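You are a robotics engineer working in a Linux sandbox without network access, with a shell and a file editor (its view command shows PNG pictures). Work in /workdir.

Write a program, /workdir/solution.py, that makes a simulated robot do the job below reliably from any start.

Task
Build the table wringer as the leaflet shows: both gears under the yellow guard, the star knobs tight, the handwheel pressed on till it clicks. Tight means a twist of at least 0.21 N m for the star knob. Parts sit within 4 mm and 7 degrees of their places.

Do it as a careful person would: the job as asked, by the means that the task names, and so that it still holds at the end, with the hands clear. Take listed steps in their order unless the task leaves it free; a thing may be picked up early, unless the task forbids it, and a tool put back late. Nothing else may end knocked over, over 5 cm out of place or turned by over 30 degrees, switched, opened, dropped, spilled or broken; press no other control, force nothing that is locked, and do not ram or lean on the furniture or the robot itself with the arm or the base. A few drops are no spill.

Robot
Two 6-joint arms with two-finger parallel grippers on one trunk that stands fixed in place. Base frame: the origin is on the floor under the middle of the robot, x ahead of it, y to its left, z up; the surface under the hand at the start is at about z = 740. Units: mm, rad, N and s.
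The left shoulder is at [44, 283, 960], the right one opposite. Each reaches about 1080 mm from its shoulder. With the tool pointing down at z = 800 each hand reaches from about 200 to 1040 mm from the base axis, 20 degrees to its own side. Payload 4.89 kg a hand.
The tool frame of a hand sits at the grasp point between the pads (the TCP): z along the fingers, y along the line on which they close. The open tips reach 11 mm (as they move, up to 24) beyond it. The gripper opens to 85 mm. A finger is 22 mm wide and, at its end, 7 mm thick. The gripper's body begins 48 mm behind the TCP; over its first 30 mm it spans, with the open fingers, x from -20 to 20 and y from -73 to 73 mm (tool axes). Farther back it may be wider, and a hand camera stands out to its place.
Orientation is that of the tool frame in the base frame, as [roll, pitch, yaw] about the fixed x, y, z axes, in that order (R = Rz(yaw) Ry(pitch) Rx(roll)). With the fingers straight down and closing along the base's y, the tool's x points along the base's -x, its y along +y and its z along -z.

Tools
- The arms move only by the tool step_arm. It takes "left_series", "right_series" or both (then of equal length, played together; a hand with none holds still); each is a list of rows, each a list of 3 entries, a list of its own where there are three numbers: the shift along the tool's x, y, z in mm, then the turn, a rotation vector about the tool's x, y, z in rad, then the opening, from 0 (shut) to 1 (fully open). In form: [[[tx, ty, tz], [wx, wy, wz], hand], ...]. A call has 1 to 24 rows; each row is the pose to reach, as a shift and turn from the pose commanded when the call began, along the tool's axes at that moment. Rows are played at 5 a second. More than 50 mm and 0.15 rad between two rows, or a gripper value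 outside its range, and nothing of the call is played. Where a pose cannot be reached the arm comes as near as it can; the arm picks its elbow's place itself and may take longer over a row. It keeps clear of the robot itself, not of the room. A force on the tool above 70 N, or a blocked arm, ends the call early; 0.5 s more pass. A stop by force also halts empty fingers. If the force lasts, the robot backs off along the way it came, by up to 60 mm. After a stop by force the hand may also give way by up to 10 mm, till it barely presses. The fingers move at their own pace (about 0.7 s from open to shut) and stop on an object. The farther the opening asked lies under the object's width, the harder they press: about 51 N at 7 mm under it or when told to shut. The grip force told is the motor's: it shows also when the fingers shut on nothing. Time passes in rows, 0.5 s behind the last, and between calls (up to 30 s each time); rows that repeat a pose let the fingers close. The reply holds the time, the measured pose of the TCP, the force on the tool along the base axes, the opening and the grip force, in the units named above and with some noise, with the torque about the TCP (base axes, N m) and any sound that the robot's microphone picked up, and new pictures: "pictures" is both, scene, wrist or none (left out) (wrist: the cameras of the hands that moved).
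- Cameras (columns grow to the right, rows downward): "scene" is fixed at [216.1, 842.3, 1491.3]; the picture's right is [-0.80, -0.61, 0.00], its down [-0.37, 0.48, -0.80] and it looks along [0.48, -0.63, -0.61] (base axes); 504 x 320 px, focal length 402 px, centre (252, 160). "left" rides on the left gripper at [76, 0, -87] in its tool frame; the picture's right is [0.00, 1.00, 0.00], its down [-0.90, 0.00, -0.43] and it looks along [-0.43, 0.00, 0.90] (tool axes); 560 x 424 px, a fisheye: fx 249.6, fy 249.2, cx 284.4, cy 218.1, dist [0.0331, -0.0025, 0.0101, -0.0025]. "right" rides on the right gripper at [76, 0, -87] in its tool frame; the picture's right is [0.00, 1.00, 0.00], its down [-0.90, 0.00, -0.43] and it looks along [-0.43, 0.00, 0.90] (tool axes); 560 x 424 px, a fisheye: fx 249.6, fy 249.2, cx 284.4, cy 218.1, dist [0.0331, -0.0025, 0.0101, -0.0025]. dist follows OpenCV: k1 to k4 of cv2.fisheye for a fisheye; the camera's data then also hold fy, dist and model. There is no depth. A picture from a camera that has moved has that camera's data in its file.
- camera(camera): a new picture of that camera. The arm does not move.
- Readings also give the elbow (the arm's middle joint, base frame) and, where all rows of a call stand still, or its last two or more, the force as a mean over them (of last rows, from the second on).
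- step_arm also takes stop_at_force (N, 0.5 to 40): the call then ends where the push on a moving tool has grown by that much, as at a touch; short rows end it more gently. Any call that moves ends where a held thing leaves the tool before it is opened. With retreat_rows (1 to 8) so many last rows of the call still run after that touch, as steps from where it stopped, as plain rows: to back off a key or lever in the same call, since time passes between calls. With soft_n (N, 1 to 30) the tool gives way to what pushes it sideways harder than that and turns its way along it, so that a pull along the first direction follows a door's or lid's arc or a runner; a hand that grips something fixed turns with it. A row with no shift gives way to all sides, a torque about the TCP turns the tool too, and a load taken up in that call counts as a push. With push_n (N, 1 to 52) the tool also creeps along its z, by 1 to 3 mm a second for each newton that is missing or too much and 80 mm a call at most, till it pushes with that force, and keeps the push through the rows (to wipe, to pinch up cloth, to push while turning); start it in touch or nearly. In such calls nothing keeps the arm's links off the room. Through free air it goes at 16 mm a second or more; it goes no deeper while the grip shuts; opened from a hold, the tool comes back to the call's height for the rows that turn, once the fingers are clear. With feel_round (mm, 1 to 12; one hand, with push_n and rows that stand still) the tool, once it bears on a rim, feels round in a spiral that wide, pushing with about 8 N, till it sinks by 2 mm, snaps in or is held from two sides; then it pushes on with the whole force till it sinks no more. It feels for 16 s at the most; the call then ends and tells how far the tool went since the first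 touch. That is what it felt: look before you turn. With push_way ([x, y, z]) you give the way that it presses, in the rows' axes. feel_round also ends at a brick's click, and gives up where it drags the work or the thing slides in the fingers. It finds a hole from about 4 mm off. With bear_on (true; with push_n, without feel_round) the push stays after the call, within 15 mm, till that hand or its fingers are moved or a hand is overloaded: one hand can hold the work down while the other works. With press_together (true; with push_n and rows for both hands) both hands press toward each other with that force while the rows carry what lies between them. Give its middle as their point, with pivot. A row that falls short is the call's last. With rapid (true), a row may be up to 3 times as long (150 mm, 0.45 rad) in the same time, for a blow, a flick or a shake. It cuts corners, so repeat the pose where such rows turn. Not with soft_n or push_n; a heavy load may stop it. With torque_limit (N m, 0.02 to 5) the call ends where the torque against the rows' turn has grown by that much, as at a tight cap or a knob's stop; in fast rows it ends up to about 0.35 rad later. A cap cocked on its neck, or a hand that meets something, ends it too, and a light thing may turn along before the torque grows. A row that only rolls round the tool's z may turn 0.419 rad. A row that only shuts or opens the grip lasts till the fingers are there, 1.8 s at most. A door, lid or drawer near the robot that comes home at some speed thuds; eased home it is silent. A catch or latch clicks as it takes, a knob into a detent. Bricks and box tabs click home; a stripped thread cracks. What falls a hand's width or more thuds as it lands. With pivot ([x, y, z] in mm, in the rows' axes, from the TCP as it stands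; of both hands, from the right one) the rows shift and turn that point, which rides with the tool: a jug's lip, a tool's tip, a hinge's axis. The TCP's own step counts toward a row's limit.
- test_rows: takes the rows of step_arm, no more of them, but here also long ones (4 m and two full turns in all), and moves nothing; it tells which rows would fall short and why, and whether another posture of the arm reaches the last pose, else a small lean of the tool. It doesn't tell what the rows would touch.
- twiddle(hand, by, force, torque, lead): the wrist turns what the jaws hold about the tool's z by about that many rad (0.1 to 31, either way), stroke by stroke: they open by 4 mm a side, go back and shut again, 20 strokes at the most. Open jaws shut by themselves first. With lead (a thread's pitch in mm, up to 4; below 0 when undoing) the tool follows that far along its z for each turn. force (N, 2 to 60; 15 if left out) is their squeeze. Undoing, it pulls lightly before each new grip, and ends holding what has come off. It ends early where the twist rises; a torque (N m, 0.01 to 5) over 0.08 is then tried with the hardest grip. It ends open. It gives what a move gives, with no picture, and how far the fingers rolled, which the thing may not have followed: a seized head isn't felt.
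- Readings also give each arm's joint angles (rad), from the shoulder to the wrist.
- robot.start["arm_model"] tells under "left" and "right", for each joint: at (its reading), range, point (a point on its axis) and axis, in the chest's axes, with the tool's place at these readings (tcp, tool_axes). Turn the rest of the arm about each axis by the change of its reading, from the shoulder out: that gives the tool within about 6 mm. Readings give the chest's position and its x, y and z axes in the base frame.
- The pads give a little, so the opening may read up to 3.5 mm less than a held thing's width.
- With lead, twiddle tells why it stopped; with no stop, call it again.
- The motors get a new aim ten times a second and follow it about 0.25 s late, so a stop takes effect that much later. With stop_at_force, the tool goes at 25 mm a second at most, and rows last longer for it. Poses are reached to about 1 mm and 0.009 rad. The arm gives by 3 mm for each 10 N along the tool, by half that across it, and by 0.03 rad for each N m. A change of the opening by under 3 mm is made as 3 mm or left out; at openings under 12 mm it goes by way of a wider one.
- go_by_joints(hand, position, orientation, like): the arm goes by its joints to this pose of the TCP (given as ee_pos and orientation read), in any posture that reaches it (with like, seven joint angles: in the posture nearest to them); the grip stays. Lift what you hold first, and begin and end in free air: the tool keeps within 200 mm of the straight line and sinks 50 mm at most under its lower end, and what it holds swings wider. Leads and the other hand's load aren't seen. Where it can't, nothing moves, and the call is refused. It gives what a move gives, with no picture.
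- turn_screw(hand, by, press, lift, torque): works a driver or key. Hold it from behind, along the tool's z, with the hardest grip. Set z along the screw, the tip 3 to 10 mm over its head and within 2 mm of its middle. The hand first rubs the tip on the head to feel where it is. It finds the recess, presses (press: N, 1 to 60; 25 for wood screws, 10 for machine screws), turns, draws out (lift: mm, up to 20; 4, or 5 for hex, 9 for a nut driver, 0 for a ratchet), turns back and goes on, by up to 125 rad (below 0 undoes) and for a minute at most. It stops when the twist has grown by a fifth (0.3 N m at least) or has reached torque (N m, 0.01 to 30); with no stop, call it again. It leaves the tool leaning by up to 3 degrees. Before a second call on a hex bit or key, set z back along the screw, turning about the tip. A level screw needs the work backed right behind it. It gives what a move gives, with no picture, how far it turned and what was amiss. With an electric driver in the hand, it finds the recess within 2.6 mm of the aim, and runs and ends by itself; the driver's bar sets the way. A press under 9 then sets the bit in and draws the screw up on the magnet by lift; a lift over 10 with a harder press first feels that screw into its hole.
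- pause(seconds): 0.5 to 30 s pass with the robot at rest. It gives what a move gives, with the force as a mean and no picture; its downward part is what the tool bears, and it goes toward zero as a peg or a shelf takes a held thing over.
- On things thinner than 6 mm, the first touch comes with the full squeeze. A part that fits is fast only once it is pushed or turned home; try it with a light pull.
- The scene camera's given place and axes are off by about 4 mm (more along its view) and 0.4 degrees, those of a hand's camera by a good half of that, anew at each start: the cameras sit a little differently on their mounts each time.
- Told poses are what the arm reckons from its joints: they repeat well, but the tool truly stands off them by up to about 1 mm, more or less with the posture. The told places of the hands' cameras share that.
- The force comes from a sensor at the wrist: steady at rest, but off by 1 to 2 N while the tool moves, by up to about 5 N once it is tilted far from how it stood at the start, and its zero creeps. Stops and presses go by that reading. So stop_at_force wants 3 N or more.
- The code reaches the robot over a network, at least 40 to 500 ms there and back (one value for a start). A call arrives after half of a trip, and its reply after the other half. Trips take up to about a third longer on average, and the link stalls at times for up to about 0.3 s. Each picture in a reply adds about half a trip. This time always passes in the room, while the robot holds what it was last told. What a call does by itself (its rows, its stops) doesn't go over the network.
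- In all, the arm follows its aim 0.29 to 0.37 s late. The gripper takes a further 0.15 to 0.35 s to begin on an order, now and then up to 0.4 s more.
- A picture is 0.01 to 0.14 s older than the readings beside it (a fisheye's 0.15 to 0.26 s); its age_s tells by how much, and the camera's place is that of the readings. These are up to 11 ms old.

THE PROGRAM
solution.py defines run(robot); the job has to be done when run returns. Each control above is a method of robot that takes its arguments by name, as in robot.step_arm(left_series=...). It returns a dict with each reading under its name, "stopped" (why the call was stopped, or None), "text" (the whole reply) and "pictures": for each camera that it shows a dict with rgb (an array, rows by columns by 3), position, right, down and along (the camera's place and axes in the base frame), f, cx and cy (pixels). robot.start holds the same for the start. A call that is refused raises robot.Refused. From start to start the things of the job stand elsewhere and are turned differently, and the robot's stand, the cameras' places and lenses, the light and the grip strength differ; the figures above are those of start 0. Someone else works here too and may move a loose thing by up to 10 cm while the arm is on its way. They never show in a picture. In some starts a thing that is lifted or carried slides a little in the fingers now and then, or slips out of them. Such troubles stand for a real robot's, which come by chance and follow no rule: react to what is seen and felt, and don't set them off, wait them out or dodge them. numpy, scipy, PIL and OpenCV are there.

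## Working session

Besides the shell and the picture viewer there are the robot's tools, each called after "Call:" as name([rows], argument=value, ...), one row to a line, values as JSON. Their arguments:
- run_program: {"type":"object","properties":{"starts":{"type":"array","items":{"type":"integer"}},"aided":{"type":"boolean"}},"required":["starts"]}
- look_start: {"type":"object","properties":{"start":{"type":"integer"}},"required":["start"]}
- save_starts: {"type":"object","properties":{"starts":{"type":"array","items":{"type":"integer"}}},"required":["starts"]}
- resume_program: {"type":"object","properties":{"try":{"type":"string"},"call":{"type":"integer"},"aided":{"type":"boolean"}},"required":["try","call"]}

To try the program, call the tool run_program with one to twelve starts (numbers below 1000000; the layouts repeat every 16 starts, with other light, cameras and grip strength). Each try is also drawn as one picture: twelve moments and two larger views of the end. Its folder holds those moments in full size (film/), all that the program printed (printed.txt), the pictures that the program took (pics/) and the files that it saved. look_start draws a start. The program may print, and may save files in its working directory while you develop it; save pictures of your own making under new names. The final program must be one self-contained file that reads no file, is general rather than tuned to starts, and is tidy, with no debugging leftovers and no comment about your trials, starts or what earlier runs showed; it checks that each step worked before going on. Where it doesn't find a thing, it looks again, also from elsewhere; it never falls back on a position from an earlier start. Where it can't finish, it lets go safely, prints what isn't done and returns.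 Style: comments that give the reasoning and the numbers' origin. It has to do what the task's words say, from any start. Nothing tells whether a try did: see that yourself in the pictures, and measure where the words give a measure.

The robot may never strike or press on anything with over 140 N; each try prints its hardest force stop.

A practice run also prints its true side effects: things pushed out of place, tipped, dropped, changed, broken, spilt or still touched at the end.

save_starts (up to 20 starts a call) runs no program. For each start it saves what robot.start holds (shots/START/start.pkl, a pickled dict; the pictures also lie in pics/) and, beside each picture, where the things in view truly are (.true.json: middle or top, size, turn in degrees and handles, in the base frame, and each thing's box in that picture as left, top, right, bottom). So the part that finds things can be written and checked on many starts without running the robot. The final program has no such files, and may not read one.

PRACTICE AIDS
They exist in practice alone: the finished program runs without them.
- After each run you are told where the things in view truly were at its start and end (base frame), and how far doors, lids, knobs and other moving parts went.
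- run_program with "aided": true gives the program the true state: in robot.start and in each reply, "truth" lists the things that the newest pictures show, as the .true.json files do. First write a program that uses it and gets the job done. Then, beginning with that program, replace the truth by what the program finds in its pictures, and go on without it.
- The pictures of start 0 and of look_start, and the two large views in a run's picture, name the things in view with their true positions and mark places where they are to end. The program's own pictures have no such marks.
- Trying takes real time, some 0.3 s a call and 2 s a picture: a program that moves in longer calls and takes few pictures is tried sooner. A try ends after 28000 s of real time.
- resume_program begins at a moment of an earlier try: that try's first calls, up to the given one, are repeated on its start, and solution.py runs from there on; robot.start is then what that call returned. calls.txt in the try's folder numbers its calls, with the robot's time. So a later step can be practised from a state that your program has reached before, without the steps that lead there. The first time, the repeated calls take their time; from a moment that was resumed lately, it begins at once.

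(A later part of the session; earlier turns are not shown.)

```bash
cd /workdir/dev; cat src/10_base.py src/20_shapes.py src/30_hand.py
```

```text
"""Builds the table wringer in the order of its leaflet.

Every part has a small solid model.  The hand cameras find a part by its colour
and then fit the model's edges to the picture; the same models keep the arms
clear of things when grips and paths are chosen.  Lengths are mm, angles rad,
poses 4 x 4 matrices in the base frame.
"""
import collections
import functools
import itertools

import cv2
import numpy as np
from scipy.spatial.transform import Rotation

TABLE = 740.0  # height of the table top, from the robot's description
X, Y, Z = np.eye(3)
DEG = np.pi / 180


class Trouble(Exception):
    """A step did not work; it may be tried again."""


# ---------------------------------------------------------------- poses

def shift(*way):
    """A pure shift, given as one vector or as three numbers."""
    pose = np.eye(4)
    pose[:3, 3] = np.ravel(way)
    return pose


def turn(vector):
    """A pure turn, given as a rotation vector."""
    pose = np.eye(4)
    pose[:3, :3] = cv2.Rodrigues(np.array(vector, float))[0]
    return pose


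def inv(pose):
    return np.linalg.inv(pose)


def carry(pose, points):
    """Points given in the frame of a pose, in the frame round it."""
    return points @ pose[:3, :3].T + pose[:3, 3]


def carry_balls(poses, balls):
    """Balls (x, y, z, radius) that ride with a pose, or with each of several."""
    middles = balls[:, :3] @ np.swapaxes(poses[..., :3, :3], -1, -2) + poses[..., None, :3, 3]
    return np.concatenate([middles, np.broadcast_to(balls[:, 3:], (*middles.shape[:-1], 1))], -1)


def twist(pose):
    """A pose as six numbers: its shift and its rotation vector."""
    return np.r_[pose[:3, 3], Rotation.from_matrix(pose[:3, :3]).as_rotvec()]


def untwist(six):
    return shift(six[:3]) @ turn(six[3:])


def about(point, pose):
    """The motion `pose`, with its turn taken about a point."""
    return shift(point) @ pose @ shift(-np.asarray(point))


def on_table(x, y, yaw, height=0.0):
    return shift(x, y, TABLE + height) @ turn(yaw * Z)


def yaw_of(pose):
    return np.arctan2(pose[1, 0], pose[0, 0])


def norm(vectors):
    return np.linalg.norm(vectors, axis=-1)


def unit(vector):
    return np.asarray(vector) / norm(vector)


def between(start, end, step=20.0, angle=0.1, count=None):
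    """Poses along the straight way from one pose to another, the first left out."""
    way = twist(inv(start) @ end)
    count = count or int(max(1, np.ceil(norm(way[:3]) / step), np.ceil(norm(way[3:]) / angle)))
    return np.array([start @ untwist(way * (i + 1) / count) for i in range(count)])


DOWN = turn(np.pi * Y)  # the tool pointing down, its camera toward the robot


# ---------------------------------------------------------------- solid models

class Prism:
    """An outline drawn out along an axis.

    A solid one must be convex; it hides what lies behind it and is an obstacle.
    The others only add lines to look for: all edges ("lines") or those of one
    end ("low", "high"), as for the mouth of a hole.
    """

    def __init__(self, outline, low, high, axis="z", role="solid"):
        outline = np.array(outline, float)
        after = np.roll(outline, -1, 0)
        if np.sum(outline[:, 0] * after[:, 1] - outline[:, 1] * after[:, 0]) < 0:
            outline = outline[::-1]
        n = len(outline)
        corners = np.vstack([np.c_[outline, np.full(n, end)] for end in (low, high)])
        sides = np.roll(outline, -1, 0) - outline
        normals = np.c_[sides[:, 1], -sides[:, 0], np.zeros(n)] / norm(sides)[:, None]
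        self.offsets = np.r_[np.sum(normals * corners[:n], 1), -low, high]
        order = [0, 1, 2] if axis == "z" else [2, 0, 1]
        self.corners = corners[:, order]
        self.normals = np.vstack([normals, -Z, Z])[:, order]
        self.role = role
        self.edges = []  # two corners and the two faces that meet there
        for i in range(n):
            j = (i + 1) % n
            if role == "low":
                self.edges.append((i, j, n, n))
            elif role == "high":
                self.edges.append((n + i, n + j, n + 1, n + 1))
            else:
                self.edges += [(i, j, i, n), (n + i, n + j, i, n + 1), (j, n + j, i, j)]


def box(xs, ys, zs):
    return Prism([(xs[0], ys[0]), (xs[1], ys[0]), (xs[1], ys[1]), (xs[0], ys[1])], *zs)


def span(half, middle=0.0):
    return middle - half, middle + half


def rod(radius, ends, at=(0, 0), axis="z", role="solid"):
    n = 16 if radius < 7 else 32
    angles = np.arange(n) * 2 * np.pi / n
    return Prism(np.c_[np.cos(angles), np.sin(angles)] * radius + at, *ends, axis, role)


class Shape:
    """A set of prisms, with points along the edges that a camera can see."""

    def __init__(self, prisms, step=2.0):
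        self.solids = [p for p in prisms if p.role == "solid"]
        self.boxes = np.array([(p.corners.min(0), p.corners.max(0)) for p in self.solids])
        self.low, self.high = self.boxes[:, 0].min(0), self.boxes[:, 1].max(0)
        self.middle, self.size = (self.low + self.high) / 2, self.high - self.low
        rows = []
        for prism in prisms:
            for i, j, a, b in prism.edges:
                way = prism.corners[j] - prism.corners[i]
                count = max(1, round(norm(way) / step))
                rows += [(prism.corners[i] + way * (k + 0.5) / count, way / norm(way),
                          prism.normals[a], prism.normals[b],
                          [prism.role != "solid"] * 3) for k in range(count)]
        points, along, first, second, drawn = np.array(rows, float).transpose(1, 0, 2)
        crease = (np.sum(first * second, 1) < 0.85) | np.all(first == second, 1)
        # Where prisms join, an edge lies buried (solid all round it) or in a flat face (half).
        across = np.cross(along, first)
        solid = sum(self.holds(points + 0.3 * (np.cos(a) * first + np.sin(a) * across)).astype(int)
                    for a in (np.arange(8) + 0.5) * np.pi / 4)
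        real = (drawn[:, 0] > 0) | ((solid < 8) & ~(crease & (solid == 4)))
        self.points, self.along, self.first, self.second, self.crease = (
            a[real] for a in (points, along, first, second, crease))

    def holds(self, points):
        return np.any([np.all(points @ p.normals.T < p.offsets, 1) for p in self.solids], 0)

    def hides(self, points, eye):
        """Which of the sight lines from the eye to the points pass through a solid."""
        hidden = np.zeros(len(points), bool)
        for prism in self.solids:
            inner = prism.offsets - 0.15  # so that a solid does not hide its own surface
            a, b = points @ prism.normals.T - inner, prism.normals @ eye - inner
            cut = a / np.where(a == b, 1e-9, a - b)
            enters = np.where((a > 0) & (b <= 0), cut, 0).max(1)
            leaves = np.where((a <= 0) & (b > 0), cut, 1).min(1)
            hidden |= ~np.any((a > 0) & (b > 0), 1) & (enters < leaves)
        return hidden

    def outline(self, eye):
        """Indices of the edge points seen from the eye: creases and the rims of round faces."""
        sight = eye - self.points
        a, b = np.sum(sight * self.first, 1) > 0, np.sum(sight * self.second, 1) > 0
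        seen = np.flatnonzero(np.where(self.crease, a | b, a != b))
        return seen[~self.hides(self.points[seen], eye)]

    def balls(self):
        """Balls (x, y, z, radius) that together cover the shape's bounding box."""
        counts = np.ceil(self.size / 20).astype(int)
        cell = self.size / counts
        middles = self.low + (np.array(list(np.ndindex(*counts))) + 0.5) * cell
        return np.c_[middles, np.full(len(middles), norm(cell) / 2)]


# The sizes below were measured on the parts by fitting such models to close pictures.
# The frame's origin is on the table midway between the posts; +x is the handwheel's end.
BOTH = (-1, 1)
POST_X, POST_WIDTH, POST_TOP = 115.0, 13.6, 150.0
STUD_Y, STUD_TOP = 21.4, 175.0
LEG_X, LEG_Y, LEG_TOP = 80.0, 63.0, 74.0
BASE_TOP, SILL = 14.0, 36.0


def frame_shape():
    prisms = [box((-164.5, 134.5), span(79.3), (0, BASE_TOP)),
              box((-157.5, -154.1), span(31.3), (BASE_TOP, 45.4))]  # the pocket's end wall
    for s in BOTH:
        x = s * POST_X
        prisms += [box(span(POST_WIDTH / 2, x), span(13.2), (BASE_TOP, SILL)),
                   box((-154.1, -122.3), span(1.7, s * 29.6), (BASE_TOP, 45.4))]
        for t in BOTH:
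            threaded = s != t
            prisms += [box(span(POST_WIDTH / 2, x), span(7.8, t * 21), (BASE_TOP, POST_TOP - 0.5)),
                       rod(3, (POST_TOP - 0.5, STUD_TOP if threaded else 165.5), (x, t * STUD_Y)),
                       Prism([(t * 28.8, BASE_TOP), (t * 54.7, BASE_TOP), (t * 28.8, 59)],
                             *span(3.9, x), "x"),  # gusset
                       rod(6.4, (BASE_TOP, LEG_TOP), (s * LEG_X, t * LEG_Y)),
                       rod(2.45, (LEG_TOP, 85), (s * LEG_X, t * LEG_Y))]
    return Shape(prisms)


def bronze_shape():
    prisms = [box(span(8), span(12.3), (0, 12)), box(span(7), span(12.3), (12, 16))]
    for s in BOTH:
        prisms += [box(span(2, s * 10), span(17.7), (0, 12)),
                   Prism([(s * 12.3, 16), (s * 6, 16), (s * 12.3, 20)], *span(7), "x")]
    return Shape(prisms, 1.0)


def black_shape():
    prisms = [box(span(8), span(12.4), (6, 19)), rod(3.9, (19, 28.5))]
    for s in BOTH:
        prisms += [box(span(2, s * 10), span(17.7), (8, 19)),
                   Prism([(s * 12.4, 6), (s * 6, 6), (s * 12.4, 0)], *span(7), "x")]
    return Shape(prisms, 1.0)


def spring_shape():
    return Shape([rod(8.5, (0, 19.5)), rod(4.5, (0, 19.5), role="high")], 1.0)


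def knob_shape():
    """Six lobes over a boss."""
    angles = np.arange(48) * np.pi / 24
    radii = 15.3 + 1.6 * np.cos(6 * angles)
    core = rod(13.5, (6.5, 18.6))
    core.edges = []
    return Shape([Prism(np.c_[np.cos(angles), np.sin(angles)] * radii[:, None], 6.5, 18.7, role="lines"),
                  core, rod(7.5, (0, 6.5)), rod(3.2, (0, 18.7), role="high")], 1.0)


def roller_shape(shaft):
    """Along x, about its axis: body, collars, journals, neck, gear, and the wheel's shaft."""
    steps = [(18, span(100)), (14.3, span(107.3)), (12.4, span(122)), (4.5, (-133.5, -122)),
             (17.4, (-145, -133.5))] + [(7.5, (122, 133)), (4.3, (133, 150))] * shaft
    return Shape([rod(radius, ends, axis="x") for radius, ends in steps])


def guard_shape():
    """Open below and toward +x."""
    return Shape([box((-12, -10), span(26), (0, 87)), box(span(12), span(26), (87, 89))]
                 + [box((-10, 12), span(1, s * 25), (0, 87)) for s in BOTH])


def pan_shape():
    return Shape([box(span(95), span(28), (0, 1.5))]
                 + [box(span(95), span(0.75, s * 27.25), (1.5, 16)) for s in BOTH]
                 + [box(span(0.75, s * 94.25), span(26.5), (1.5, 16)) for s in BOTH])


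def plate_shape(length, width, height, holes):
    return Shape([box(span(length / 2), span(width / 2), (0, height))]
                 + [rod(3.5, (0, height), at, role=end) for at in holes for end in ("low", "high")])


def wheel_shape():
    """About its axis x; the hub stands out toward -x, the handle toward +x."""
    disc = rod(44, span(6.6), axis="x")
    disc.edges = []
    return Shape([rod(44.4, span(6.7), axis="x", role="lines"), disc,
                  rod(35, span(6.7), axis="x", role="low"),
                  rod(35, span(6.7), axis="x", role="high"),
                  rod(12.5, (-14.9, 6.4), axis="x"),
                  rod(5.8, (-14.9, 6.4), axis="x", role="low"),
                  rod(6.5, (6.6, 41), (36, -2), axis="x")])


# The stands: two ribbed rails under the rollers, two battens under the boards, a grooved block.
ROLLER_REST = Shape([box(span(9.5, s * 69), span(55.7), (0, 13.5)) for s in BOTH]
                    + [box(span(59.5), span(11.5), (0, 4))])
BOARD_REST = Shape([box(span(7, s * 62), span(80), (0, 12)) for s in BOTH]
                   + [box(span(55), span(6), (0, 8))])
WHEEL_REST = Shape([box(span(28), span(50), (0, 24))])


# ---------------------------------------------------------------- the hand's own shape

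FULL_OPENING = 85.0
CAMERA_AT = np.array([76.0, 0.0, -87.0])  # in the tool frame, from the robot's description


def tip_reach(opening):
    """How far the tips stand beyond the TCP: the pads swing on 57 mm links (11 to 24 mm)."""
    return np.sqrt(57.15 ** 2 - (opening / 2 - 5.1) ** 2) - 32.4


def finger_links(opening):
    """The links of the +y finger: both ends (y, z), half thickness and half width along x.

    Measured in pictures that one hand took of the other.
    """
    y, z = opening / 2, tip_reach(opening)
    openings = [0, 24, 60, 85]
    outer = (np.interp(opening, openings, [55, 60, 63, 65]),
             np.interp(opening, openings, [-63, -71, -80, -87]))
    return [((y + 6.3, z - 6.3), (y + 6.3, z - 38), 6.3, 11),
            ((y + 7.5, z - 45), (13, -78), 7, 19.5),
            ((y + 7.5, z - 45), (y + 25, z - 50), 7, 14),
            ((y + 25, z - 50), outer, 7.5, 14),
            (outer, (33, -85), 8, 8)]


@functools.lru_cache(None)
def hand_balls(opening):
    """Balls (x, y, z, radius) in the tool frame that cover fingers, body and camera."""
    balls = []
    for a, b, radius, width in finger_links(opening):
        count = int(norm(np.subtract(a, b)) / 13) + 2
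        for (y, z), s, t in itertools.product(np.linspace(a, b, count), BOTH, BOTH):
            balls.append((s * (width - radius), t * y, z, radius))
    for s, t in itertools.product(BOTH, BOTH):
        balls += [(s * 9, t * 11, -59, 11), (s * 7, t * 28, -84, 14),  # palm
                  (s * 16, t * 16, -116, 17), (-45, s * 6, -101 + t * 9, 13)]  # body, clamp
    balls += [(80, s * 6, -101, 20) for s in BOTH] + [(52, 0, -118, 13)]  # camera on its arm
    balls += [(0, 0, z, 41) for z in range(-140, -280, -27)]
    return np.unique(np.array(balls, float), axis=0)
```

```bash
cd /workdir/dev; cat src/40_view.py src/50_arm.py
```

```text
# ---------------------------------------------------------------- pictures

# Ranges of hue (degrees), saturation and brightness, as the parts look beside the grey table.
COLOURS = {"green": ((95, 180), (0.15, 1), (0, 1.3)),
           "blue": ((195, 230), (0.4, 1), (0.2, 3)),
           "red": ((-20, 18), (0.4, 1), (0.15, 3)),
           "bronze": ((20, 55), (0.45, 1), (0.2, 3)),
           "yellow": ((39, 60), (0.55, 1), (0.45, 3)),
           "wood": ((20, 45), (0.33, 0.72), (0.55, 3)),
           "cream": ((20, 100), (0.045, 0.25), (0.95, 3)),
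           "black": ((-60, 300), (0, 1), (0, 0.65))}


class View:
    """One picture of a hand's fisheye camera, with what is needed to measure in it."""

    def __init__(self, picture, arm):
        self.arm, self.rgb = arm, np.asarray(picture["rgb"])
        self.told = np.eye(4)
        u, _, v = np.linalg.svd(np.array([picture[k] for k in ("right", "down", "along")]).T)
        self.told[:3, :3], self.told[:3, 3] = u @ v, picture["position"]
        self.tool, self.opening = arm.pose, arm.opening
        self.focal = np.array([picture["f"], picture["fy"]])
        self.centre = np.array([picture["cx"], picture["cy"]])
        self.bend = np.r_[np.array(picture["dist"])[::-1], 1]
        self.smooth = cv2.GaussianBlur(self.rgb.astype(np.float32), (0, 0), 0.7)

    @property
    def pose(self):
        return self.told @ self.arm.mount

    @property
    def eye(self):
        return self.pose[:3, 3]

    def pixels(self, points):
        seen = carry(inv(self.pose), points)
        off = norm(seen[..., :2]) + 1e-9
        angle = np.minimum(np.arctan2(off, seen[..., 2]), 1.5)  # the lens ends well before
        bent = angle * np.polyval(self.bend, angle ** 2)
        return self.centre + self.focal * seen[..., :2] * (bent / off)[..., None]

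    def clear(self):
        """Mask of the pixels that show the room: inside the lens circle and off the fingers."""
        mask = np.zeros(self.rgb.shape[:2], np.uint8)
        cv2.circle(mask, tuple(self.centre.astype(int).tolist()), int(self.focal[0] * 1.1), 1, -1)
        mask[:4] = mask[-4:] = mask[:, :4] = mask[:, -4:] = 0
        palm = ((0, -60), (0, -90), 14, 20)
        for (a, b, radius, width), s in itertools.product(
                finger_links(self.opening) + [palm, ((15, -62), (30, -90), 13, 20)], BOTH):
            ends = np.linspace(a, b, 4)
            for pair in zip(ends, ends[1:]):
                corners = np.array([(i * width, s * (y + j * radius), z + k * radius)
                                    for y, z in pair for i in BOTH for j in BOTH for k in BOTH])
                hull = cv2.convexHull(self.pixels(carry(self.tool, corners)).astype(np.int32))
                cv2.fillConvexPoly(mask, hull, 0)
        return cv2.erode(mask, np.ones((5, 5), np.uint8)).astype(np.float32)

    def shows(self, points):
        return sample(self.clear, self.pixels(points)) > 0.99

    def tones(self):
        """Hue, saturation and brightness of each pixel, taking the table round it as white."""
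        def terms(pixels):  # lamps and lens shade the table smoothly
            u, v = np.moveaxis((pixels - self.centre) / self.focal, -1, 0)
            return np.stack([np.ones_like(u), u, v, u * u, u * v, v * v], -1)
        ground = ground_grid(TABLE, 15.0)[7:-7, 12:-12].reshape(-1, 3)
        pixels = self.pixels(ground[self.shows(ground)])
        logs = np.log(sample(self.smooth, pixels) + 1)
        white = np.median(logs, 0)
        for share in (60, 70, 70):  # most of what lies there is bare table
            miss = norm(logs - white)
            bare = miss <= np.percentile(miss, share)
            factors = np.linalg.lstsq(terms(pixels[bare]), logs[bare], rcond=None)[0]
            white = terms(pixels) @ factors
        everywhere = np.indices(self.rgb.shape[1::-1]).T
        white = np.exp(np.clip(terms(everywhere) @ factors, white.min(0), white.max(0)))
        tones = cv2.cvtColor((self.smooth / white).astype(np.float32), cv2.COLOR_RGB2HSV)
        tones[..., 0] = (tones[..., 0] + 60) % 360 - 60  # so that red is one range
        return tones

    def coloured(self, colour):
        """Mask of the pixels of a colour.  Steel mirrors the table; its rims show as thin lines."""
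        if colour == "steel":
            bright, patch = np.log(self.tones[..., 2] + 0.05), np.ones((5, 5), np.uint8)
            lines = (cv2.morphologyEx(bright, cv2.MORPH_CLOSE, patch)
                     - cv2.morphologyEx(bright, cv2.MORPH_OPEN, patch))
            return (cv2.blur(lines, (3, 3)) > 0.07) & (self.tones[..., 1] < 0.25)
        low, high = np.array(COLOURS[colour]).T
        return np.all((self.tones >= low) & (self.tones <= high), 2)

    def covered(self, things):
        """Mask of the pixels that known things take up."""
        mask = np.zeros(self.rgb.shape[:2], np.uint8)
        for thing in things:
            for prism in thing.shape.solids:
                corners = carry(thing.pose, prism.corners)
                # The lens bends long edges, so points along them go into the hull too.
                points = [np.linspace(corners, np.roll(corners, k, 0), 5) for k in (1, len(corners) // 2)]
                hull = cv2.convexHull(self.pixels(np.reshape(points, (-1, 3))).round().astype(np.int32))
                cv2.fillConvexPoly(mask, hull, 1)
        return cv2.dilate(mask, np.ones((5, 5), np.uint8)) > 0

    def edges_near(self, pixels, normals, reach):
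        """Offset along each normal of the likeliest edge within reach, and its contrast."""
        steps = np.arange(-reach - 1, reach + 1.01, 0.5)
        lines = pixels[:, None] + steps[None, :, None] * normals[:, None]
        aside = (normals[:, ::-1] * [1, -1])[:, None]
        colours = sum(sample(self.smooth, lines + k * aside, cv2.INTER_CUBIC) for k in (-1, 0, 1))
        change = (colours[:, 2:] - colours[:, :-2]) / 3
        grey = change.mean(2, keepdims=True)
        # A change of hue counts more than one of brightness, which shadows make too.
        contrast = np.sqrt(grey[..., 0] ** 2 + 3 * np.sum((change - grey) ** 2, 2))
        before, at, after = contrast[:, :-2], contrast[:, 1:-1], contrast[:, 2:]
        steps = steps[2:-2]
        merit = (np.sqrt(np.minimum(at, 40)) * np.exp(-0.85 * (steps / reach) ** 2)
                 * ((at >= after) & (at > before)))
        best = np.arange(len(pixels)), merit.argmax(1)
        before, at, after = before[best], at[best], after[best]
        fine = np.clip((before - after) / np.minimum(before - 2 * at + after, -1e-6), -1, 1)
        return steps[best[1]] + fine / 4, at * (merit[best] > 0)


def ground_grid(height, step):
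    """Points on a level plane over the part of the table that the arms can reach."""
    x, y = np.meshgrid(np.arange(540, 1160, step), np.arange(-780, 780, step), indexing="ij")
    return np.dstack([x, y, np.full(x.shape, height)])


def sample(image, pixels, how=cv2.INTER_LINEAR):
    """The image's values at an array of pixel places; zero outside it."""
    if not pixels.size:
        return np.zeros(pixels.shape[:-1] + image.shape[2:], np.float32)
    places = pixels.reshape(len(pixels), -1, 2).astype(np.float32)
    return cv2.remap(image, places, None, how).reshape(pixels.shape[:-1] + image.shape[2:])


def visible_edges(shape, pose, view, screens):
    """Indices of a shape's edge points that a view shows; screens are things that may hide them."""
    seen = shape.outline(carry(inv(pose), view.eye))
    points = carry(pose, shape.points[seen])
    keep = view.shows(points) & (points[:, 2] > TABLE + 0.5)  # shadows blur a foot's edge
    for thing in screens:
        back = inv(thing.pose)
        keep[keep] = ~thing.shape.hides(carry(back, points[keep]), carry(back, view.eye))
    return seen[keep]


def edge_offsets(shape, pose, view, seen, reach):
    """For edge points: place, pixels to the picture's edge, weight, and pixels per mm of shift."""
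    points = carry(pose, shape.points[seen])
    pixels = view.pixels(points)
    slopes = (view.pixels(points[:, None] + 0.1 * np.eye(3)) - pixels[:, None]) / 0.1
    along = np.einsum("ni,nij->nj", shape.along[seen] @ pose[:3, :3].T, slopes)
    length = norm(along) + 1e-9
    normals = along[:, ::-1] * [1, -1] / length[:, None]
    offsets, contrast = view.edges_near(pixels, normals, reach)
    # Faint edges count less, and so do points that crowd into the same pixel.
    share = np.minimum(1, length)
    return (points, offsets, share, np.clip((contrast - 2) / 15, 0, 1),
            np.einsum("nij,nj->ni", slopes, normals))


def fit(shape, pose, views, doubt, reaches=(6, 4, 2.5, 1.5), screens=(), axes=None, mount=False):
    """Moves a shape till its edges lie on those of the pictures.

    `doubt` is how far off the pose may be: three shifts and three turns, along and about
    `axes` (else the base's axes through the shape).  With `mount`, the place of the
    camera on the hand is fitted too.  Gives the pose and the share of edges found.
    """
    if axes is None:
        axes = shift(carry(pose, shape.middle))
    mount_doubt = [2.5] * 3 + [0.005] * 3  # from the robot's description
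    scale = np.r_[doubt, mount_doubt] if mount else np.array(doubt, float)
    moved, found = np.zeros(len(scale)), 0.0
    if mount:
        moved[6:] = twist(views[0].arm.mount) / scale[6:]
    start = inv(axes) @ pose
    for number, reach in enumerate(reaches):
        if number % 2 == 0:
            seen = [visible_edges(shape, pose, view, screens) for view in views]
        rows = []
        for view, indices in zip(views, seen):
            if len(indices) < 5:
                continue
            points, offsets, share, weight, pull = edge_offsets(shape, pose, view, indices, reach)
            columns = []
            for frame, sign in [(axes, 1), (view.pose, -1)][:1 + mount]:
                local = sign * pull @ frame[:3, :3]
                columns += [local, np.cross(carry(inv(frame), points), local)]
            rows.append(np.column_stack([offsets, share, weight] + columns))
        if not rows:
            return pose, 0.0
        rows = np.vstack(rows)
        offsets, share, weight, slopes = rows[:, 0], rows[:, 1], rows[:, 2], rows[:, 3:] * scale
        step = np.zeros(len(scale))
        for _ in range(8):  # least squares, with less and less say for edges that do not fit
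            miss = offsets - slopes @ step
            weighted = slopes.T * (0.5 * share * weight / (1 + (4 * miss / reach) ** 2))
            step = np.linalg.solve(weighted @ slopes + np.eye(len(scale)),
                                   weighted @ offsets - moved)
        moved += step
        pose = axes @ untwist(moved[:6] * scale[:6]) @ start
        if mount:
            views[0].arm.mount = untwist(moved[6:] * scale[6:])
        found = np.average(np.sqrt(weight) * (np.abs(miss) < 1), weights=share + 1e-9)
    return pose, found


# ---------------------------------------------------------------- one arm

class Arm:
    """Readings, kinematics and plain moves of one arm."""

    def __init__(self, robot, side):
        self.robot, self.side = robot, side
        self.mount = np.eye(4)  # correction to the camera's told place
        self.load, self.in_hand = None, None  # the part held, and its pose in the tool frame
        self.asked = FULL_OPENING  # the opening that goes with every row
        self.clicks = 0  # how many were heard during this arm's moves
        self.read(robot.start)
        model = robot.start["arm_model"][side]
        points, axes = np.array(model["point"]), np.array(model["axis"])
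        self.ranges = np.delete(model["range"], 2, 0)  # the third joint is a fixed one
        self.foot = robot.start["chest position"] + points[0] @ robot.start["chest axes"]
        self.sense = np.sign(axes[0, 2])  # the two arms mirror each other
        flat = points - np.outer(points @ axes[1], axes[1])
        self.upper, self.fore = norm(flat[3] - flat[1]), norm(flat[4] - flat[3])
        self.wrist = (points[6] - points[5]) @ axes[5] * -self.sense
        self.hand = (model["tcp"] - points[5]) @ np.array(model["tool_axes"][2])
        self.aside = (points[6] - points[0]) @ axes[1]

    def read(self, reply):
        self.stopped = reply.get("stopped")
        self.clicks += any(sound in str(reply.get("heard")) for sound in ("snap", "click"))
        self.pose = shift(reply[self.side + "_ee_pos"])
        self.pose[:3, :3] = Rotation.from_euler("xyz", reply[self.side + "_orientation"]).as_matrix()
        self.force = np.array(reply[self.side + "_contact_force"])
        self.moment = np.array(reply[self.side + "_moment"])
        self.opening = float(np.clip(reply[self.side + "_opening"], 0, FULL_OPENING))
        self.squeeze = reply[self.side + "_gripper_force"]
        if self.load:
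            self.load.pose = self.pose @ self.in_hand

    # The shoulder turns an upright plane in which upper arm, forearm and the first wrist
    # link move; the hand stands off that plane by `aside`.  So the joints have a closed form.

    def joints(self, poses):
        """Joint angles for tool poses, elbow up; NaN where the arm cannot take a pose."""
        across, along = poses[..., :3, 0], poses[..., :3, 2]
        centre = poses[..., :3, 3] - self.hand * along - self.foot
        with np.errstate(invalid="ignore"):
            heading = (np.arctan2(centre[..., 1], centre[..., 0])
                       - np.arcsin(self.aside / norm(centre[..., :2])))
            ahead, left = plane_axes(heading)
            pitch = np.arctan2(-np.sum(along * ahead, -1), -along[..., 2])
            link = ahead * np.cos(pitch)[..., None] - Z * np.sin(pitch)[..., None]
            end = centre - self.wrist * link
            out, up = np.sum(end * ahead, -1), end[..., 2]
            elbow = np.arccos((out ** 2 + up ** 2 - self.upper ** 2 - self.fore ** 2)
                              / (2 * self.upper * self.fore))
            lift = np.arctan2(out, up) - np.arctan2(self.fore * np.sin(elbow),
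                                                    self.upper + self.fore * np.cos(elbow))
            lean = np.arcsin(np.sum(along * left, -1))
            roll = np.arctan2(np.sum(across * np.cross(link, along), -1), -np.sum(across * link, -1))
            joints = np.stack([self.sense * heading, lift, elbow, lift + elbow - pitch,
                               np.pi / 2 - self.sense * lean, self.sense * roll], -1)
            # A lean of 90 degrees lines up two wrist joints, where the arm cannot steer.
            good = (np.all((joints > self.ranges[:, 0] + 0.05) & (joints < self.ranges[:, 1] - 0.05), -1)
                    & (np.abs(lean) < 76 * DEG))
        return np.where(good[..., None], joints, np.nan)

    def skeleton(self, joints):
        """Tool poses for rows of joint angles, and balls that cover the forearm and wrist."""
        q = joints.T[..., None]
        ahead, left = plane_axes(self.sense * joints[:, 0])
        pitch, lean, roll = q[1] + q[2] - q[3], self.sense * (np.pi / 2 - q[4]), self.sense * q[5]
        elbow = self.foot + self.upper * (np.sin(q[1]) * ahead + np.cos(q[1]) * Z)
        end = elbow + self.fore * (np.sin(q[1] + q[2]) * ahead + np.cos(q[1] + q[2]) * Z)
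        link = ahead * np.cos(pitch) - Z * np.sin(pitch)
        along = (-Z * np.cos(pitch) - ahead * np.sin(pitch)) * np.cos(lean) + left * np.sin(lean)
        across = -link * np.cos(roll) + np.cross(link, along) * np.sin(roll)
        corner = end + self.aside * left
        centre = corner + self.wrist * link
        poses = np.tile(np.eye(4), (len(joints), 1, 1))
        poses[:, :3] = np.stack([across, np.cross(along, across), along,
                                 centre + self.hand * along], -1)
        outward = -np.sign(self.aside) * left
        middles = np.concatenate([np.linspace(elbow, end, 10), np.linspace(end + 22 * outward, corner, 5),
                                  np.linspace(corner - 22 * link, centre, 4)]).transpose(1, 0, 2)
        return poses, np.dstack([middles, np.full(middles.shape[:2], 46.0)])  # the links' radius

    def balls(self, joints, opening, loaded=False):
        """Balls over arm and hand, and over what it holds if `loaded`, for rows of joint angles."""
        poses, links = self.skeleton(joints)
        riders = hand_balls(round(opening))
        if loaded and self.load:
            riders = np.vstack([riders, carry_balls(self.in_hand, self.load.shape.balls)])
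        return np.concatenate([carry_balls(poses, riders), links], 1)

    def strain(self, poses):
        """How awkward poses are for the arm: 0 is easy, 1 poor, infinity out of reach."""
        joints = self.joints(poses)
        elbow, lean, roll = joints[..., 2], joints[..., 4] - np.pi / 2, joints[..., 5]
        strain = (np.maximum(0, (0.7 - elbow) / 0.4) ** 2  # a straight elbow leaves no room to adjust
                  + np.maximum(0, np.abs(lean) / 0.5 - 1) ** 2 / 2 + (roll / np.pi) ** 4)
        return np.where((elbow > 0.25) & (np.abs(roll) < 2.95), strain, np.inf)

    def behind(self, tool):
        """From where the empty hand comes to a grip: 65 mm back along its fingers, if in reach."""
        for distance in (65, 50, 35):
            pose = tool @ shift(-Z * distance)
            if self.joints(pose)[2] > 0.3:
                break
        return pose

    def rows(self, poses):
        """Rows for step_arm.  Counting them from the measured pose makes up for the arm's sag."""
        back = inv(self.pose)
        return [[six[:3].tolist(), six[3:].tolist(), self.asked / FULL_OPENING]
                for six in (twist(back @ pose) for pose in poses)]

    def play(self, poses, **options):
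        """Runs through poses, a row each; says whether the last was reached."""
        return play_together([self], [poses], **options)

    def line(self, pose, step=20.0, **options):
        return self.play(between(self.pose, pose, step), **options)

    def push(self, way, force, rows=5, **options):
        """Presses along a direction in the room, following whatever gives."""
        self.play([self.pose] * rows, push_n=force, push_way=(way @ self.pose[:3, :3]).tolist(), **options)

    def grip(self, opening):
        self.asked = float(np.clip(opening, 0, FULL_OPENING))
        self.play([self.pose])

    def holds(self):
        """Whether something keeps the fingers from the opening asked."""
        return self.opening > self.asked + 2.5 and self.squeeze > 10

    def look(self):
        return View(self.robot.camera(camera=self.side)["pictures"][self.side], self)


def play_together(arms, ways, **options):
    """Runs arms through equally many poses each; says whether the last was reached."""
    for first in range(0, len(ways[0]), 20):  # 20 rows stay under a half turn
        series = {arm.side + "_series": arm.rows(way[first:first + 20]) for arm, way in zip(arms, ways)}
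        reply = arms[0].robot.step_arm(**series, **options)
        for arm in arms:
            arm.read(reply)
            if arm.load and not arm.holds():
                raise Trouble(f"the {arm.load.kind.name} slipped out of the hand")
        if reply["stopped"] or any("out of reach" in key for key in reply):
            return False
    return True


def plane_axes(heading):
    """The level directions along and to the left of a heading."""
    cos, sin, zero = np.cos(heading), np.sin(heading), np.zeros_like(heading)
    return np.stack([cos, sin, zero], -1), np.stack([-sin, cos, zero], -1)
```

```bash
cd /workdir/dev; cat src/60_parts.py src/65_search.py src/70_room.py
```

```text
# ---------------------------------------------------------------- the parts

PLAY = 11.0  # by so much the fingers open beyond a part's width


class Grip:
    """A way to hold a part: the tool's pose in the part's frame, and what speaks against it."""

    def __init__(self, pose, width, cost, fits, skew):
        self.pose, self.width, self.cost = pose, width, cost
        self.fits = fits  # whether the part can go into the frame like this
        self.skew = skew  # the closing pads turn the part on the table by this much
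        self.opening = width + PLAY + 30 * abs(np.sin(skew))


def grips(closing, middle, width, floor, leans=range(-60, 61, 10), cost=0.0, fits=True, skew=0.0):
    """Grips from above on two parallel faces, leaning about the line on which the pads close.

    Such a lean leaves the pads flat on the faces, and adds up to 170 mm of reach.
    The tips go up to 11 mm past `middle`, but no corner of theirs below `floor`.
    """
    found = []
    for lean, side in itertools.product(np.array(leans) * DEG, BOTH):
        along = carry(turn(lean * closing), -Z)
        past = min(11, (middle[2] - floor - 11 * abs(np.sin(lean))) / np.cos(lean))
        pose = shift(middle + along * (past - tip_reach(width)))
        pose[:3, :3] = np.c_[np.cross(side * closing, along), side * closing, along]
        found.append(Grip(pose, width, cost + (lean / (45 * DEG)) ** 2, fits, skew))
    return found


def block_grips(height, floor):
    """A block goes in held by its flanges; the other grips only fetch it from awkward places."""
    middle, steep = (0, 0, height), [s * lean for s in BOTH for lean in (35, 42, 48, 54)]
    found = grips(X, middle, 24, floor) + grips(Y, middle, 35.4, 2.5, cost=0.5, fits=False)
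    for skew in (-25, -13, 13, 25):
        for closing, width in (X, 24), (Y, 35.4):
            found += grips(closing, middle, width, 2.5, steep, 1 + abs(skew) / 25, False, skew * DEG)
    return found


class Kind:
    """What all parts of one sort share."""

    def __init__(self, name, shape, colour, count, holds, level, order=1, axis=Z, rest=0.0, mark=None):
        self.name, self.shape, self.colour, self.count = name, shape, colour, count
        self.holds = holds
        self.level = level  # height over its origin of the outline that shows best from above
        self.rest = rest  # height of its origin over the table as it is laid out
        self.mark = mark  # a point and its colour, which tell one end from the other
        self.period = 2 * np.pi / (min(order, 6) if axis is Z else 1)  # of its look from above
        self.copies = np.array([turn(axis * 2 * np.pi * i / order) for i in range(order)])


KNOB_WIDTH = 31.5  # as the fingers read it, however they meet the lobes
ROUND = 24  # a round part is tried in steps of 15 degrees
FRAME = Kind("frame", frame_shape(), "green", 1, [], 12)
BRONZE = Kind("bronze block", bronze_shape(), "bronze", 2, block_grips(7, 2.5), 11, 2)
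PAN = Kind("drip pan", pan_shape(), "steel", 1,
           [grip for x in range(-60, 61, 20) for grip in grips(Y, (x, 0, 10), 56, 3, cost=abs(x) / 50)], 12, 2)
CREAM, BLUE = (Kind(colour + " roller", roller_shape(colour == "cream"), colour, 1,
                    [grip for x in (0, -25, 25) for grip in grips(Y, (x, 0, 0), 36, -9, [0], abs(x) / 20)],
                    0, 2 * ROUND, X, 25.5, ((-139, 0, 0), "bronze"))
               for colour in ("cream", "blue"))
BLACK = Kind("black block", black_shape(), "black", 2, block_grips(14, 8.5), 15, 2)
SPRING = Kind("spring", spring_shape(), "red", 2, grips(Y, (0, 0, 12), 17, 4), 12, ROUND)
GUARD = Kind("guard", guard_shape(), "yellow", 1,
             grips(Y, (-2, 0, 77), 52, 55)
             + [grip for y in (-17, 17) for grip in grips(X, (0, y, 75), 24, 55, cost=1, fits=False)],
             88)
BAR = Kind("top bar", plate_shape(250.5, 57.5, 12, [(s * POST_X, t * STUD_Y) for s in BOTH for t in BOTH]),
           "green", 1,
           [grip for x in (0, -20, 20) for grip in grips(Y, (x, 0, 7), 57.5, 2.5, cost=abs(x) / 25)], 10, 2)
KNOB = Kind("star knob", knob_shape(), "black", 2,  # the less the hand leans, the truer it feels the twist
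            [grip for lean in range(-30, 31, 10) for grip in grips(Y, (0, 0, 12.5), KNOB_WIDTH, 4, [lean], abs(lean) / 20)]
            + grips(Y, (0, 0, 12.5), KNOB_WIDTH, 4, fits=False), 14, ROUND)
BOARD = Kind("feed board", plate_shape(200, 58, 8, [(s * LEG_X, 0) for s in BOTH]), "wood", 2,
             grips(Y, (0, 0, 4), 58, -0.5), 7, 2, rest=12.0)
WHEEL = Kind("handwheel", wheel_shape(), "red", 1,  # by its rim, at the top or beside it
             [Grip(turn(angle * DEG * X) @ grip.pose, grip.width, abs(angle) / 40, True, 0)
              for angle in range(-40, 41, 20) for grip in grips(X, (0, 0, 36), 13.4, 25, [0])],
             0, rest=53.0, mark=((28, 36, -2), "black"))


class Thing:
    """Something that stands in the room."""

    def __init__(self, shape, pose):
        self.shape, self.pose = shape, pose

    @property
    def middle(self):
        return carry(self.pose, self.shape.middle)

    @property
    def balls(self):
        return carry_balls(self.pose, self.shape.balls)

    def gaps(self, balls):
        """Distance from each ball to the boxes round this thing's solids."""
        middles = carry(inv(self.pose), balls[..., :3])
        gaps = box_distance(middles, self.shape.low, self.shape.high) - balls[..., 3]
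        near = gaps < ROOMY
        boxes = self.shape.boxes
        gaps[near] = box_distance(middles[near][:, None], boxes[:, 0], boxes[:, 1]).min(1) - balls[near][:, 3]
        return gaps


class Part(Thing):
    def __init__(self, kind, pose):
        super().__init__(kind.shape, pose)
        self.kind = kind
        self.taken_from = pose  # where it last stood by itself
        self.seat = None  # its pose in the frame, once it is built in


def box_distance(points, low, high):
    return norm(np.maximum(0, np.maximum(low - points, points - high)))



# ---------------------------------------------------------------- finding parts

CELL = 3.0  # of the map from above; about two pixels
FLAT = np.array([8, 8, 0.01, 1e-4, 1e-4, 0.2])  # how far off a part may be that stands on the table


def footprint(shape, lie, level):
    """A kernel for the map from above: positive on a shape's cut at a level, negative round it."""
    half = int(norm(shape.size) / 2 / CELL) + 6
    inside = np.zeros((2 * half + 1,) * 2, np.uint8)
    for prism in shape.solids:
        corners = carry(lie, prism.corners)
        if corners[:, 2].min() <= level <= corners[:, 2].max():
            cells = 16 * (corners[:, 1::-1] / CELL + half)
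            cv2.fillConvexPoly(inside, cv2.convexHull(cells.round().astype(np.int32)), 1, shift=4)
    inside = cv2.dilate(inside, cv2.getStructuringElement(cv2.MORPH_ELLIPSE, (3, 3)))  # for blur
    around = cv2.dilate(inside, cv2.getStructuringElement(cv2.MORPH_ELLIPSE, (9, 9))) - inside
    return (inside / inside.sum() - around / around.sum()).astype(np.float32)


def patches(kind, lie, views, known):
    """Where the views show patches of a kind's colour and outline: for each, poses to try."""
    level = lie[2, 3] + kind.level
    grid = ground_grid(TABLE + level, CELL)
    votes, weights = np.zeros((2, *grid.shape[:2]), np.float32)
    for view in views:
        pixels = view.pixels(grid)
        weight = (sample(view.clear * ~view.covered(known), pixels)
                  * (300 / norm(grid - view.eye)) ** 3)  # near views are sharper and steeper
        votes += weight * sample(np.float32(view.coloured(kind.colour)), pixels)
        weights += weight
    chart = votes / (weights + 0.05)
    length = kind.shape.size[:2].max()
    yaws = np.arange(0, kind.period - 0.01, np.pi / max(6, int(length / 8)))
    scores = np.array([cv2.filter2D(chart, -1, footprint(kind.shape, turn(yaw * Z) @ lie, level))
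                       for yaw in yaws])
    best = scores.max(0)
    least = max(0.15, 0.6 * best.max())
    for _ in range(5):
        row, column = np.unravel_index(best.argmax(), best.shape)
        if best[row, column] < least:
            break
        near = norm(grid - grid[row, column]) < max(20, length / 3)
        best[near] = 0
        poses = [on_table(*grid[near][score[near].argmax(), :2], yaw) @ lie
                 for yaw, score in zip(yaws, scores)]
        if length > 60:  # a long patch tells the heading but for a half turn, and its ends poorly
            first = scores[:, row, column].argmax()
            ends = poses[first % round(np.pi / yaws[1])::round(np.pi / yaws[1])]
            poses = [pose @ shift(slide * X) for pose in ends for slide in (0, -12, 12)]
        yield poses


def best_fit(kind, guesses, views, known):
    """Fits a kind's edges from several first guesses; gives the best pose and the share found."""
    middle = carry(guesses[0], kind.shape.middle)
    views = sorted((view for view in views if view.shows(middle[None])[0]),
                   key=lambda view: norm(view.eye - middle))[:4]
    screens = [thing for thing in known if norm(thing.middle - middle) < 350]
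    marks = [np.float32(view.coloured(kind.mark[1])) for view in views if kind.mark]

    def merit(result):
        pose, found = result
        for mask, view in zip(marks, views):
            found += 0.3 / len(views) * sample(mask, view.pixels(carry(pose, np.array([kind.mark[0]]))))[0]
        return found

    pose, _ = max((fit(kind.shape, guess, views, FLAT, (6, 4, 3, 2), screens) for guess in guesses), key=merit)
    return fit(kind.shape, pose, views, FLAT, (3, 2, 1.5), screens)

# ---------------------------------------------------------------- paths and grips

ROOMY = 25.0  # gap kept on the way from place to place
TIGHT = 5.0  # least gap at a grip: the models and the arm are each good to 1 or 2 mm
LIFT = 40.0  # takes a part out of its stand and over its low neighbours

# Taking a part somewhere: `tool` is the tool's pose in the part's frame, `goal` the part's new pose.
Move = collections.namedtuple("Move", "cost part arm grip tool goal")


def way_through(*offsets):
    """The shifts, some 20 mm apart, along straight lines from a place through offsets from it."""
    corners = [np.eye(4)] + [shift(offset) for offset in offsets]
    return np.vstack([corners[:1]] + [between(a, b) for a, b in zip(corners, corners[1:])])


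UP = way_through(LIFT * Z)


class Room:
    """The two arms and what stands on the table; plans moves that touch nothing."""

    def __init__(self, robot):
        self.robot = robot
        self.arms = self.left, self.right = Arm(robot, "left"), Arm(robot, "right")
        self.things = []
        self.area = None  # least and greatest x and y at which things were found on the table

    def other(self, arm):
        return self.right if arm is self.left else self.left

    def gaps(self, arm, joints, opening, ignore=(), loaded=False, alone=False):
        """For rows of joint angles, the least gap between the arm and the rest."""
        balls = arm.balls(joints, opening, loaded)
        gaps = balls[..., 2] - balls[..., 3] - TABLE + 2
        for thing in self.things:
            if thing is not arm.load and thing not in ignore:
                gaps = np.minimum(gaps, thing.gaps(balls))
        gaps += 3 * (balls[..., 3] < 6.5)  # the pads' place is known best, and they have to come near
        if not alone:
            other = self.other(arm)
            theirs = other.balls(other.joints(other.pose)[None], other.opening)[0]
            for ball in theirs[theirs[:, 3] > 7]:
                gaps = np.minimum(gaps, norm(balls[..., :3] - ball[:3]) - balls[..., 3] - ball[3] - 15)
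        return gaps.min(1)

    def route(self, arm, goal):
        """Tool poses along a free way to the goal, or None.

        The joints move evenly, so the wrist never winds up.  Where something is in the way,
        the hand first backs off along its fingers, or the arm lifts from the shoulder, which
        raises the hand without turning it.
        """
        tools = np.array([arm.pose, goal])
        ends, opening = arm.joints(tools), max(arm.opening, arm.asked)
        if np.isnan(ends).any():
            return None
        end_gaps = self.gaps(arm, ends, opening, loaded=True)
        lever = np.array([900, 900, 650, 350, 300, 120])  # mm of travel for a radian of each joint

        def through(corners):
            return np.vstack([np.linspace(a, b, int(norm((b - a) * lever) / 15) + 2)
                              for a, b in zip(corners, corners[1:])])

        def free(corners):
            joints = through(corners)
            away = norm(arm.skeleton(joints)[0][:, None, :3, 3] - tools[:, :3, 3])
            # Near its ends the way may be as narrow as they are.
            need = np.minimum(ROOMY, (end_gaps - 2 + 0.25 * np.maximum(0, away - 70)).min(1))
            return np.all(self.gaps(arm, joints, opening, loaded=True) >= need)

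        @functools.cache
        def outlet(end, back, lift):
            backed = arm.joints(tools[end] @ shift(-back * Z))
            corners = [ends[end], backed, backed - lift / 900 * np.array([0, 1, 0, 1, 0, 0])]
            return corners if not np.isnan(backed).any() and free(corners) else None

        detours = list(itertools.product((0, 60, 120), (0, 45, 90, 150, 230, 340)))
        for first, last in sorted(itertools.product(detours, repeat=2), key=np.sum):
            out, home = outlet(0, *first), outlet(1, *last)
            if out and home and free([out[-1], home[-1]]):
                poses = arm.skeleton(through(out + home[::-1]))[0]
                return thinned(np.vstack([poses[:-1], [goal]]), 35 if arm.load else 45)
        return None

    def travel(self, arm, goal):
        way = self.route(arm, goal)
        if way is None:
            raise Trouble(f"no free way for the {arm.side} arm")
        if not arm.play(way):
            raise Trouble(f"the {arm.side} arm was stopped on its way: {arm.stopped}")

    def both(self, ways, opening, **options):
        for arm in self.arms:
            arm.asked = opening
        return play_together(self.arms, ways, **options)

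    def park(self, arm):
        """High up at its own side an arm is out of the other's way."""
        goal = shift(520, -arm.sense * 500, TABLE + 300) @ DOWN
        if norm(arm.pose[:3, 3] - goal[:3, 3]) > 30:
            self.travel(arm, goal)

    def crowding(self, arm, tool, grip, way, ignore):
        """Cost of gripping or letting go at a pose: loaded along a way from it, empty behind it."""
        loaded, empty = arm.joints(way @ tool), arm.joints(np.linspace(tool, arm.behind(tool), 5))
        if not np.all(np.vstack([loaded, empty])[:, 2] > 0.2):  # a nearly straight elbow, or NaN
            return np.inf
        return nearness(np.r_[self.gaps(arm, loaded, grip.width, ignore, alone=True),
                              self.gaps(arm, empty, grip.opening, ignore, alone=True)])

    def access(self, arm, part, grip, poses, prices, way, limit=np.inf):
        """Of several poses of a part, the one that suits a grip best: its cost and the pose.

        `way` holds the motions, in the room, that the part makes from there: one row for
        all poses, or one for each.
        """
        tools = poses @ grip.pose
        ways = np.broadcast_to(way.reshape(len(way), -1, 4, 4), (len(way), len(poses), 4, 4))
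        costs = effort(arm, ways @ tools) + prices
        best = np.inf, None
        for i in np.argsort(costs)[:30]:  # gaps take long to work out, so the likeliest first
            if costs[i] >= min(best[0], limit):
                break
            cost = costs[i] + self.crowding(arm, tools[i], grip, ways[:, i], [part])
            if cost < best[0]:
                best = cost, poses[i]
        return best

    def choose(self, parts, goals, prices, way, fitting=True):
        """The best Move that takes one of the parts to one of the goals in one grip, or None."""
        best = None
        holds = sorted((grip for grip in parts[0].kind.holds if grip.fits or not fitting),
                       key=lambda grip: grip.cost)
        for grip, arm, part in itertools.product(holds, self.arms, parts):
            limit = (best.cost if best else np.inf) - grip.cost
            held = part.pose @ turn(grip.skew * Z)
            taking, start = self.access(arm, part, grip, held @ part.kind.copies, 0, UP, limit)
            if taking < limit:
                leaving, goal = self.access(arm, part, grip, goals, prices, way, limit - taking)
                if taking + leaving < limit:
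                    best = Move(grip.cost + taking + leaving, part, arm, grip,
                                inv(part.pose) @ start @ grip.pose, goal @ inv(start) @ held)
        return best

    def free_spots(self, part, keep_out=()):
        """Poses on the table where a part has room round it, and a price for how little."""
        # The table is known to be there, and clear, only among the things found on it.
        (near, right), (far, left) = self.area
        spots = np.array([on_table(x, y, yaw) for x in np.arange(near + 15, far, 30)
                          for y in np.arange(right + 15, left, 30) for yaw in np.arange(24) * 15 * DEG])
        balls = carry_balls(spots, part.shape.balls[part.shape.balls[:, 2] < 20] + [0, 0, 0, 5])
        gaps = ROOMY * np.all((balls[..., :2] > self.area[0]) & (balls[..., :2] < self.area[1]), (1, 2))
        for thing in [*self.things, *keep_out]:
            if thing is not part:
                gaps[gaps > 0] = np.minimum(gaps[gaps > 0], thing.gaps(balls[gaps > 0]).min(1))
        prices = 2 * (1 - gaps / ROOMY) + norm(spots[:, :3, 3] - part.pose[:3, 3]) / 500
        return spots[gaps > 0], prices[gaps > 0]

    def stopover(self, part, goals, prices, way):
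        """A Move to a place on the table from where some arm can take the part to a goal."""
        spots, spot_prices = self.free_spots(part)
        onward = np.full(len(spots), np.inf)
        for arm, grip in itertools.product(self.arms, part.kind.holds):
            if grip.fits and grip.cost < onward.min(initial=np.inf) + 2:
                leaving, _ = self.access(arm, part, grip, goals, prices, way)
                onward = np.minimum(onward, grip.cost + leaving + effort(arm, spots[None] @ grip.pose))
        for _ in range(8):  # so far only the reach was weighed, not the room for the next grip
            move = self.choose([part], spots, onward + spot_prices, UP, fitting=False)
            if not move:
                break
            now, part.pose = part.pose, move.goal
            suits, part.pose = self.choose([part], goals, prices, way), now
            if suits:
                return move
            onward[norm(spots[:, :3, 3] - move.goal[:3, 3]) < 35] = np.inf
        return None


def effort(arm, tools):
    """How hard it is for an arm to pass through tool poses (first index); upright is easiest."""
    strain = arm.strain(tools)
    return (strain.mean(0) + strain.max(0)) / 2 + (1 + tools[0, ..., 2, 2]) / 2


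def nearness(gaps):
    """The cost of coming so near to things."""
    return np.inf if gaps.min() < TIGHT else 4 * max(0, 1 - gaps.min() / 15) ** 2


def thinned(poses, step):
    """As few of the poses as keep the rows within step_arm's limits (50 mm, 0.15 rad)."""
    kept, last = [], poses[0]
    for pose, following in zip(poses, poses[1:]):
        way = twist(inv(last) @ following)
        if norm(way[:3]) > step or norm(way[3:]) > 0.135:
            kept += list(between(last, pose, step, 0.135))
            last = pose
    return np.array(kept + list(between(last, poses[-1], step, 0.135)))
```

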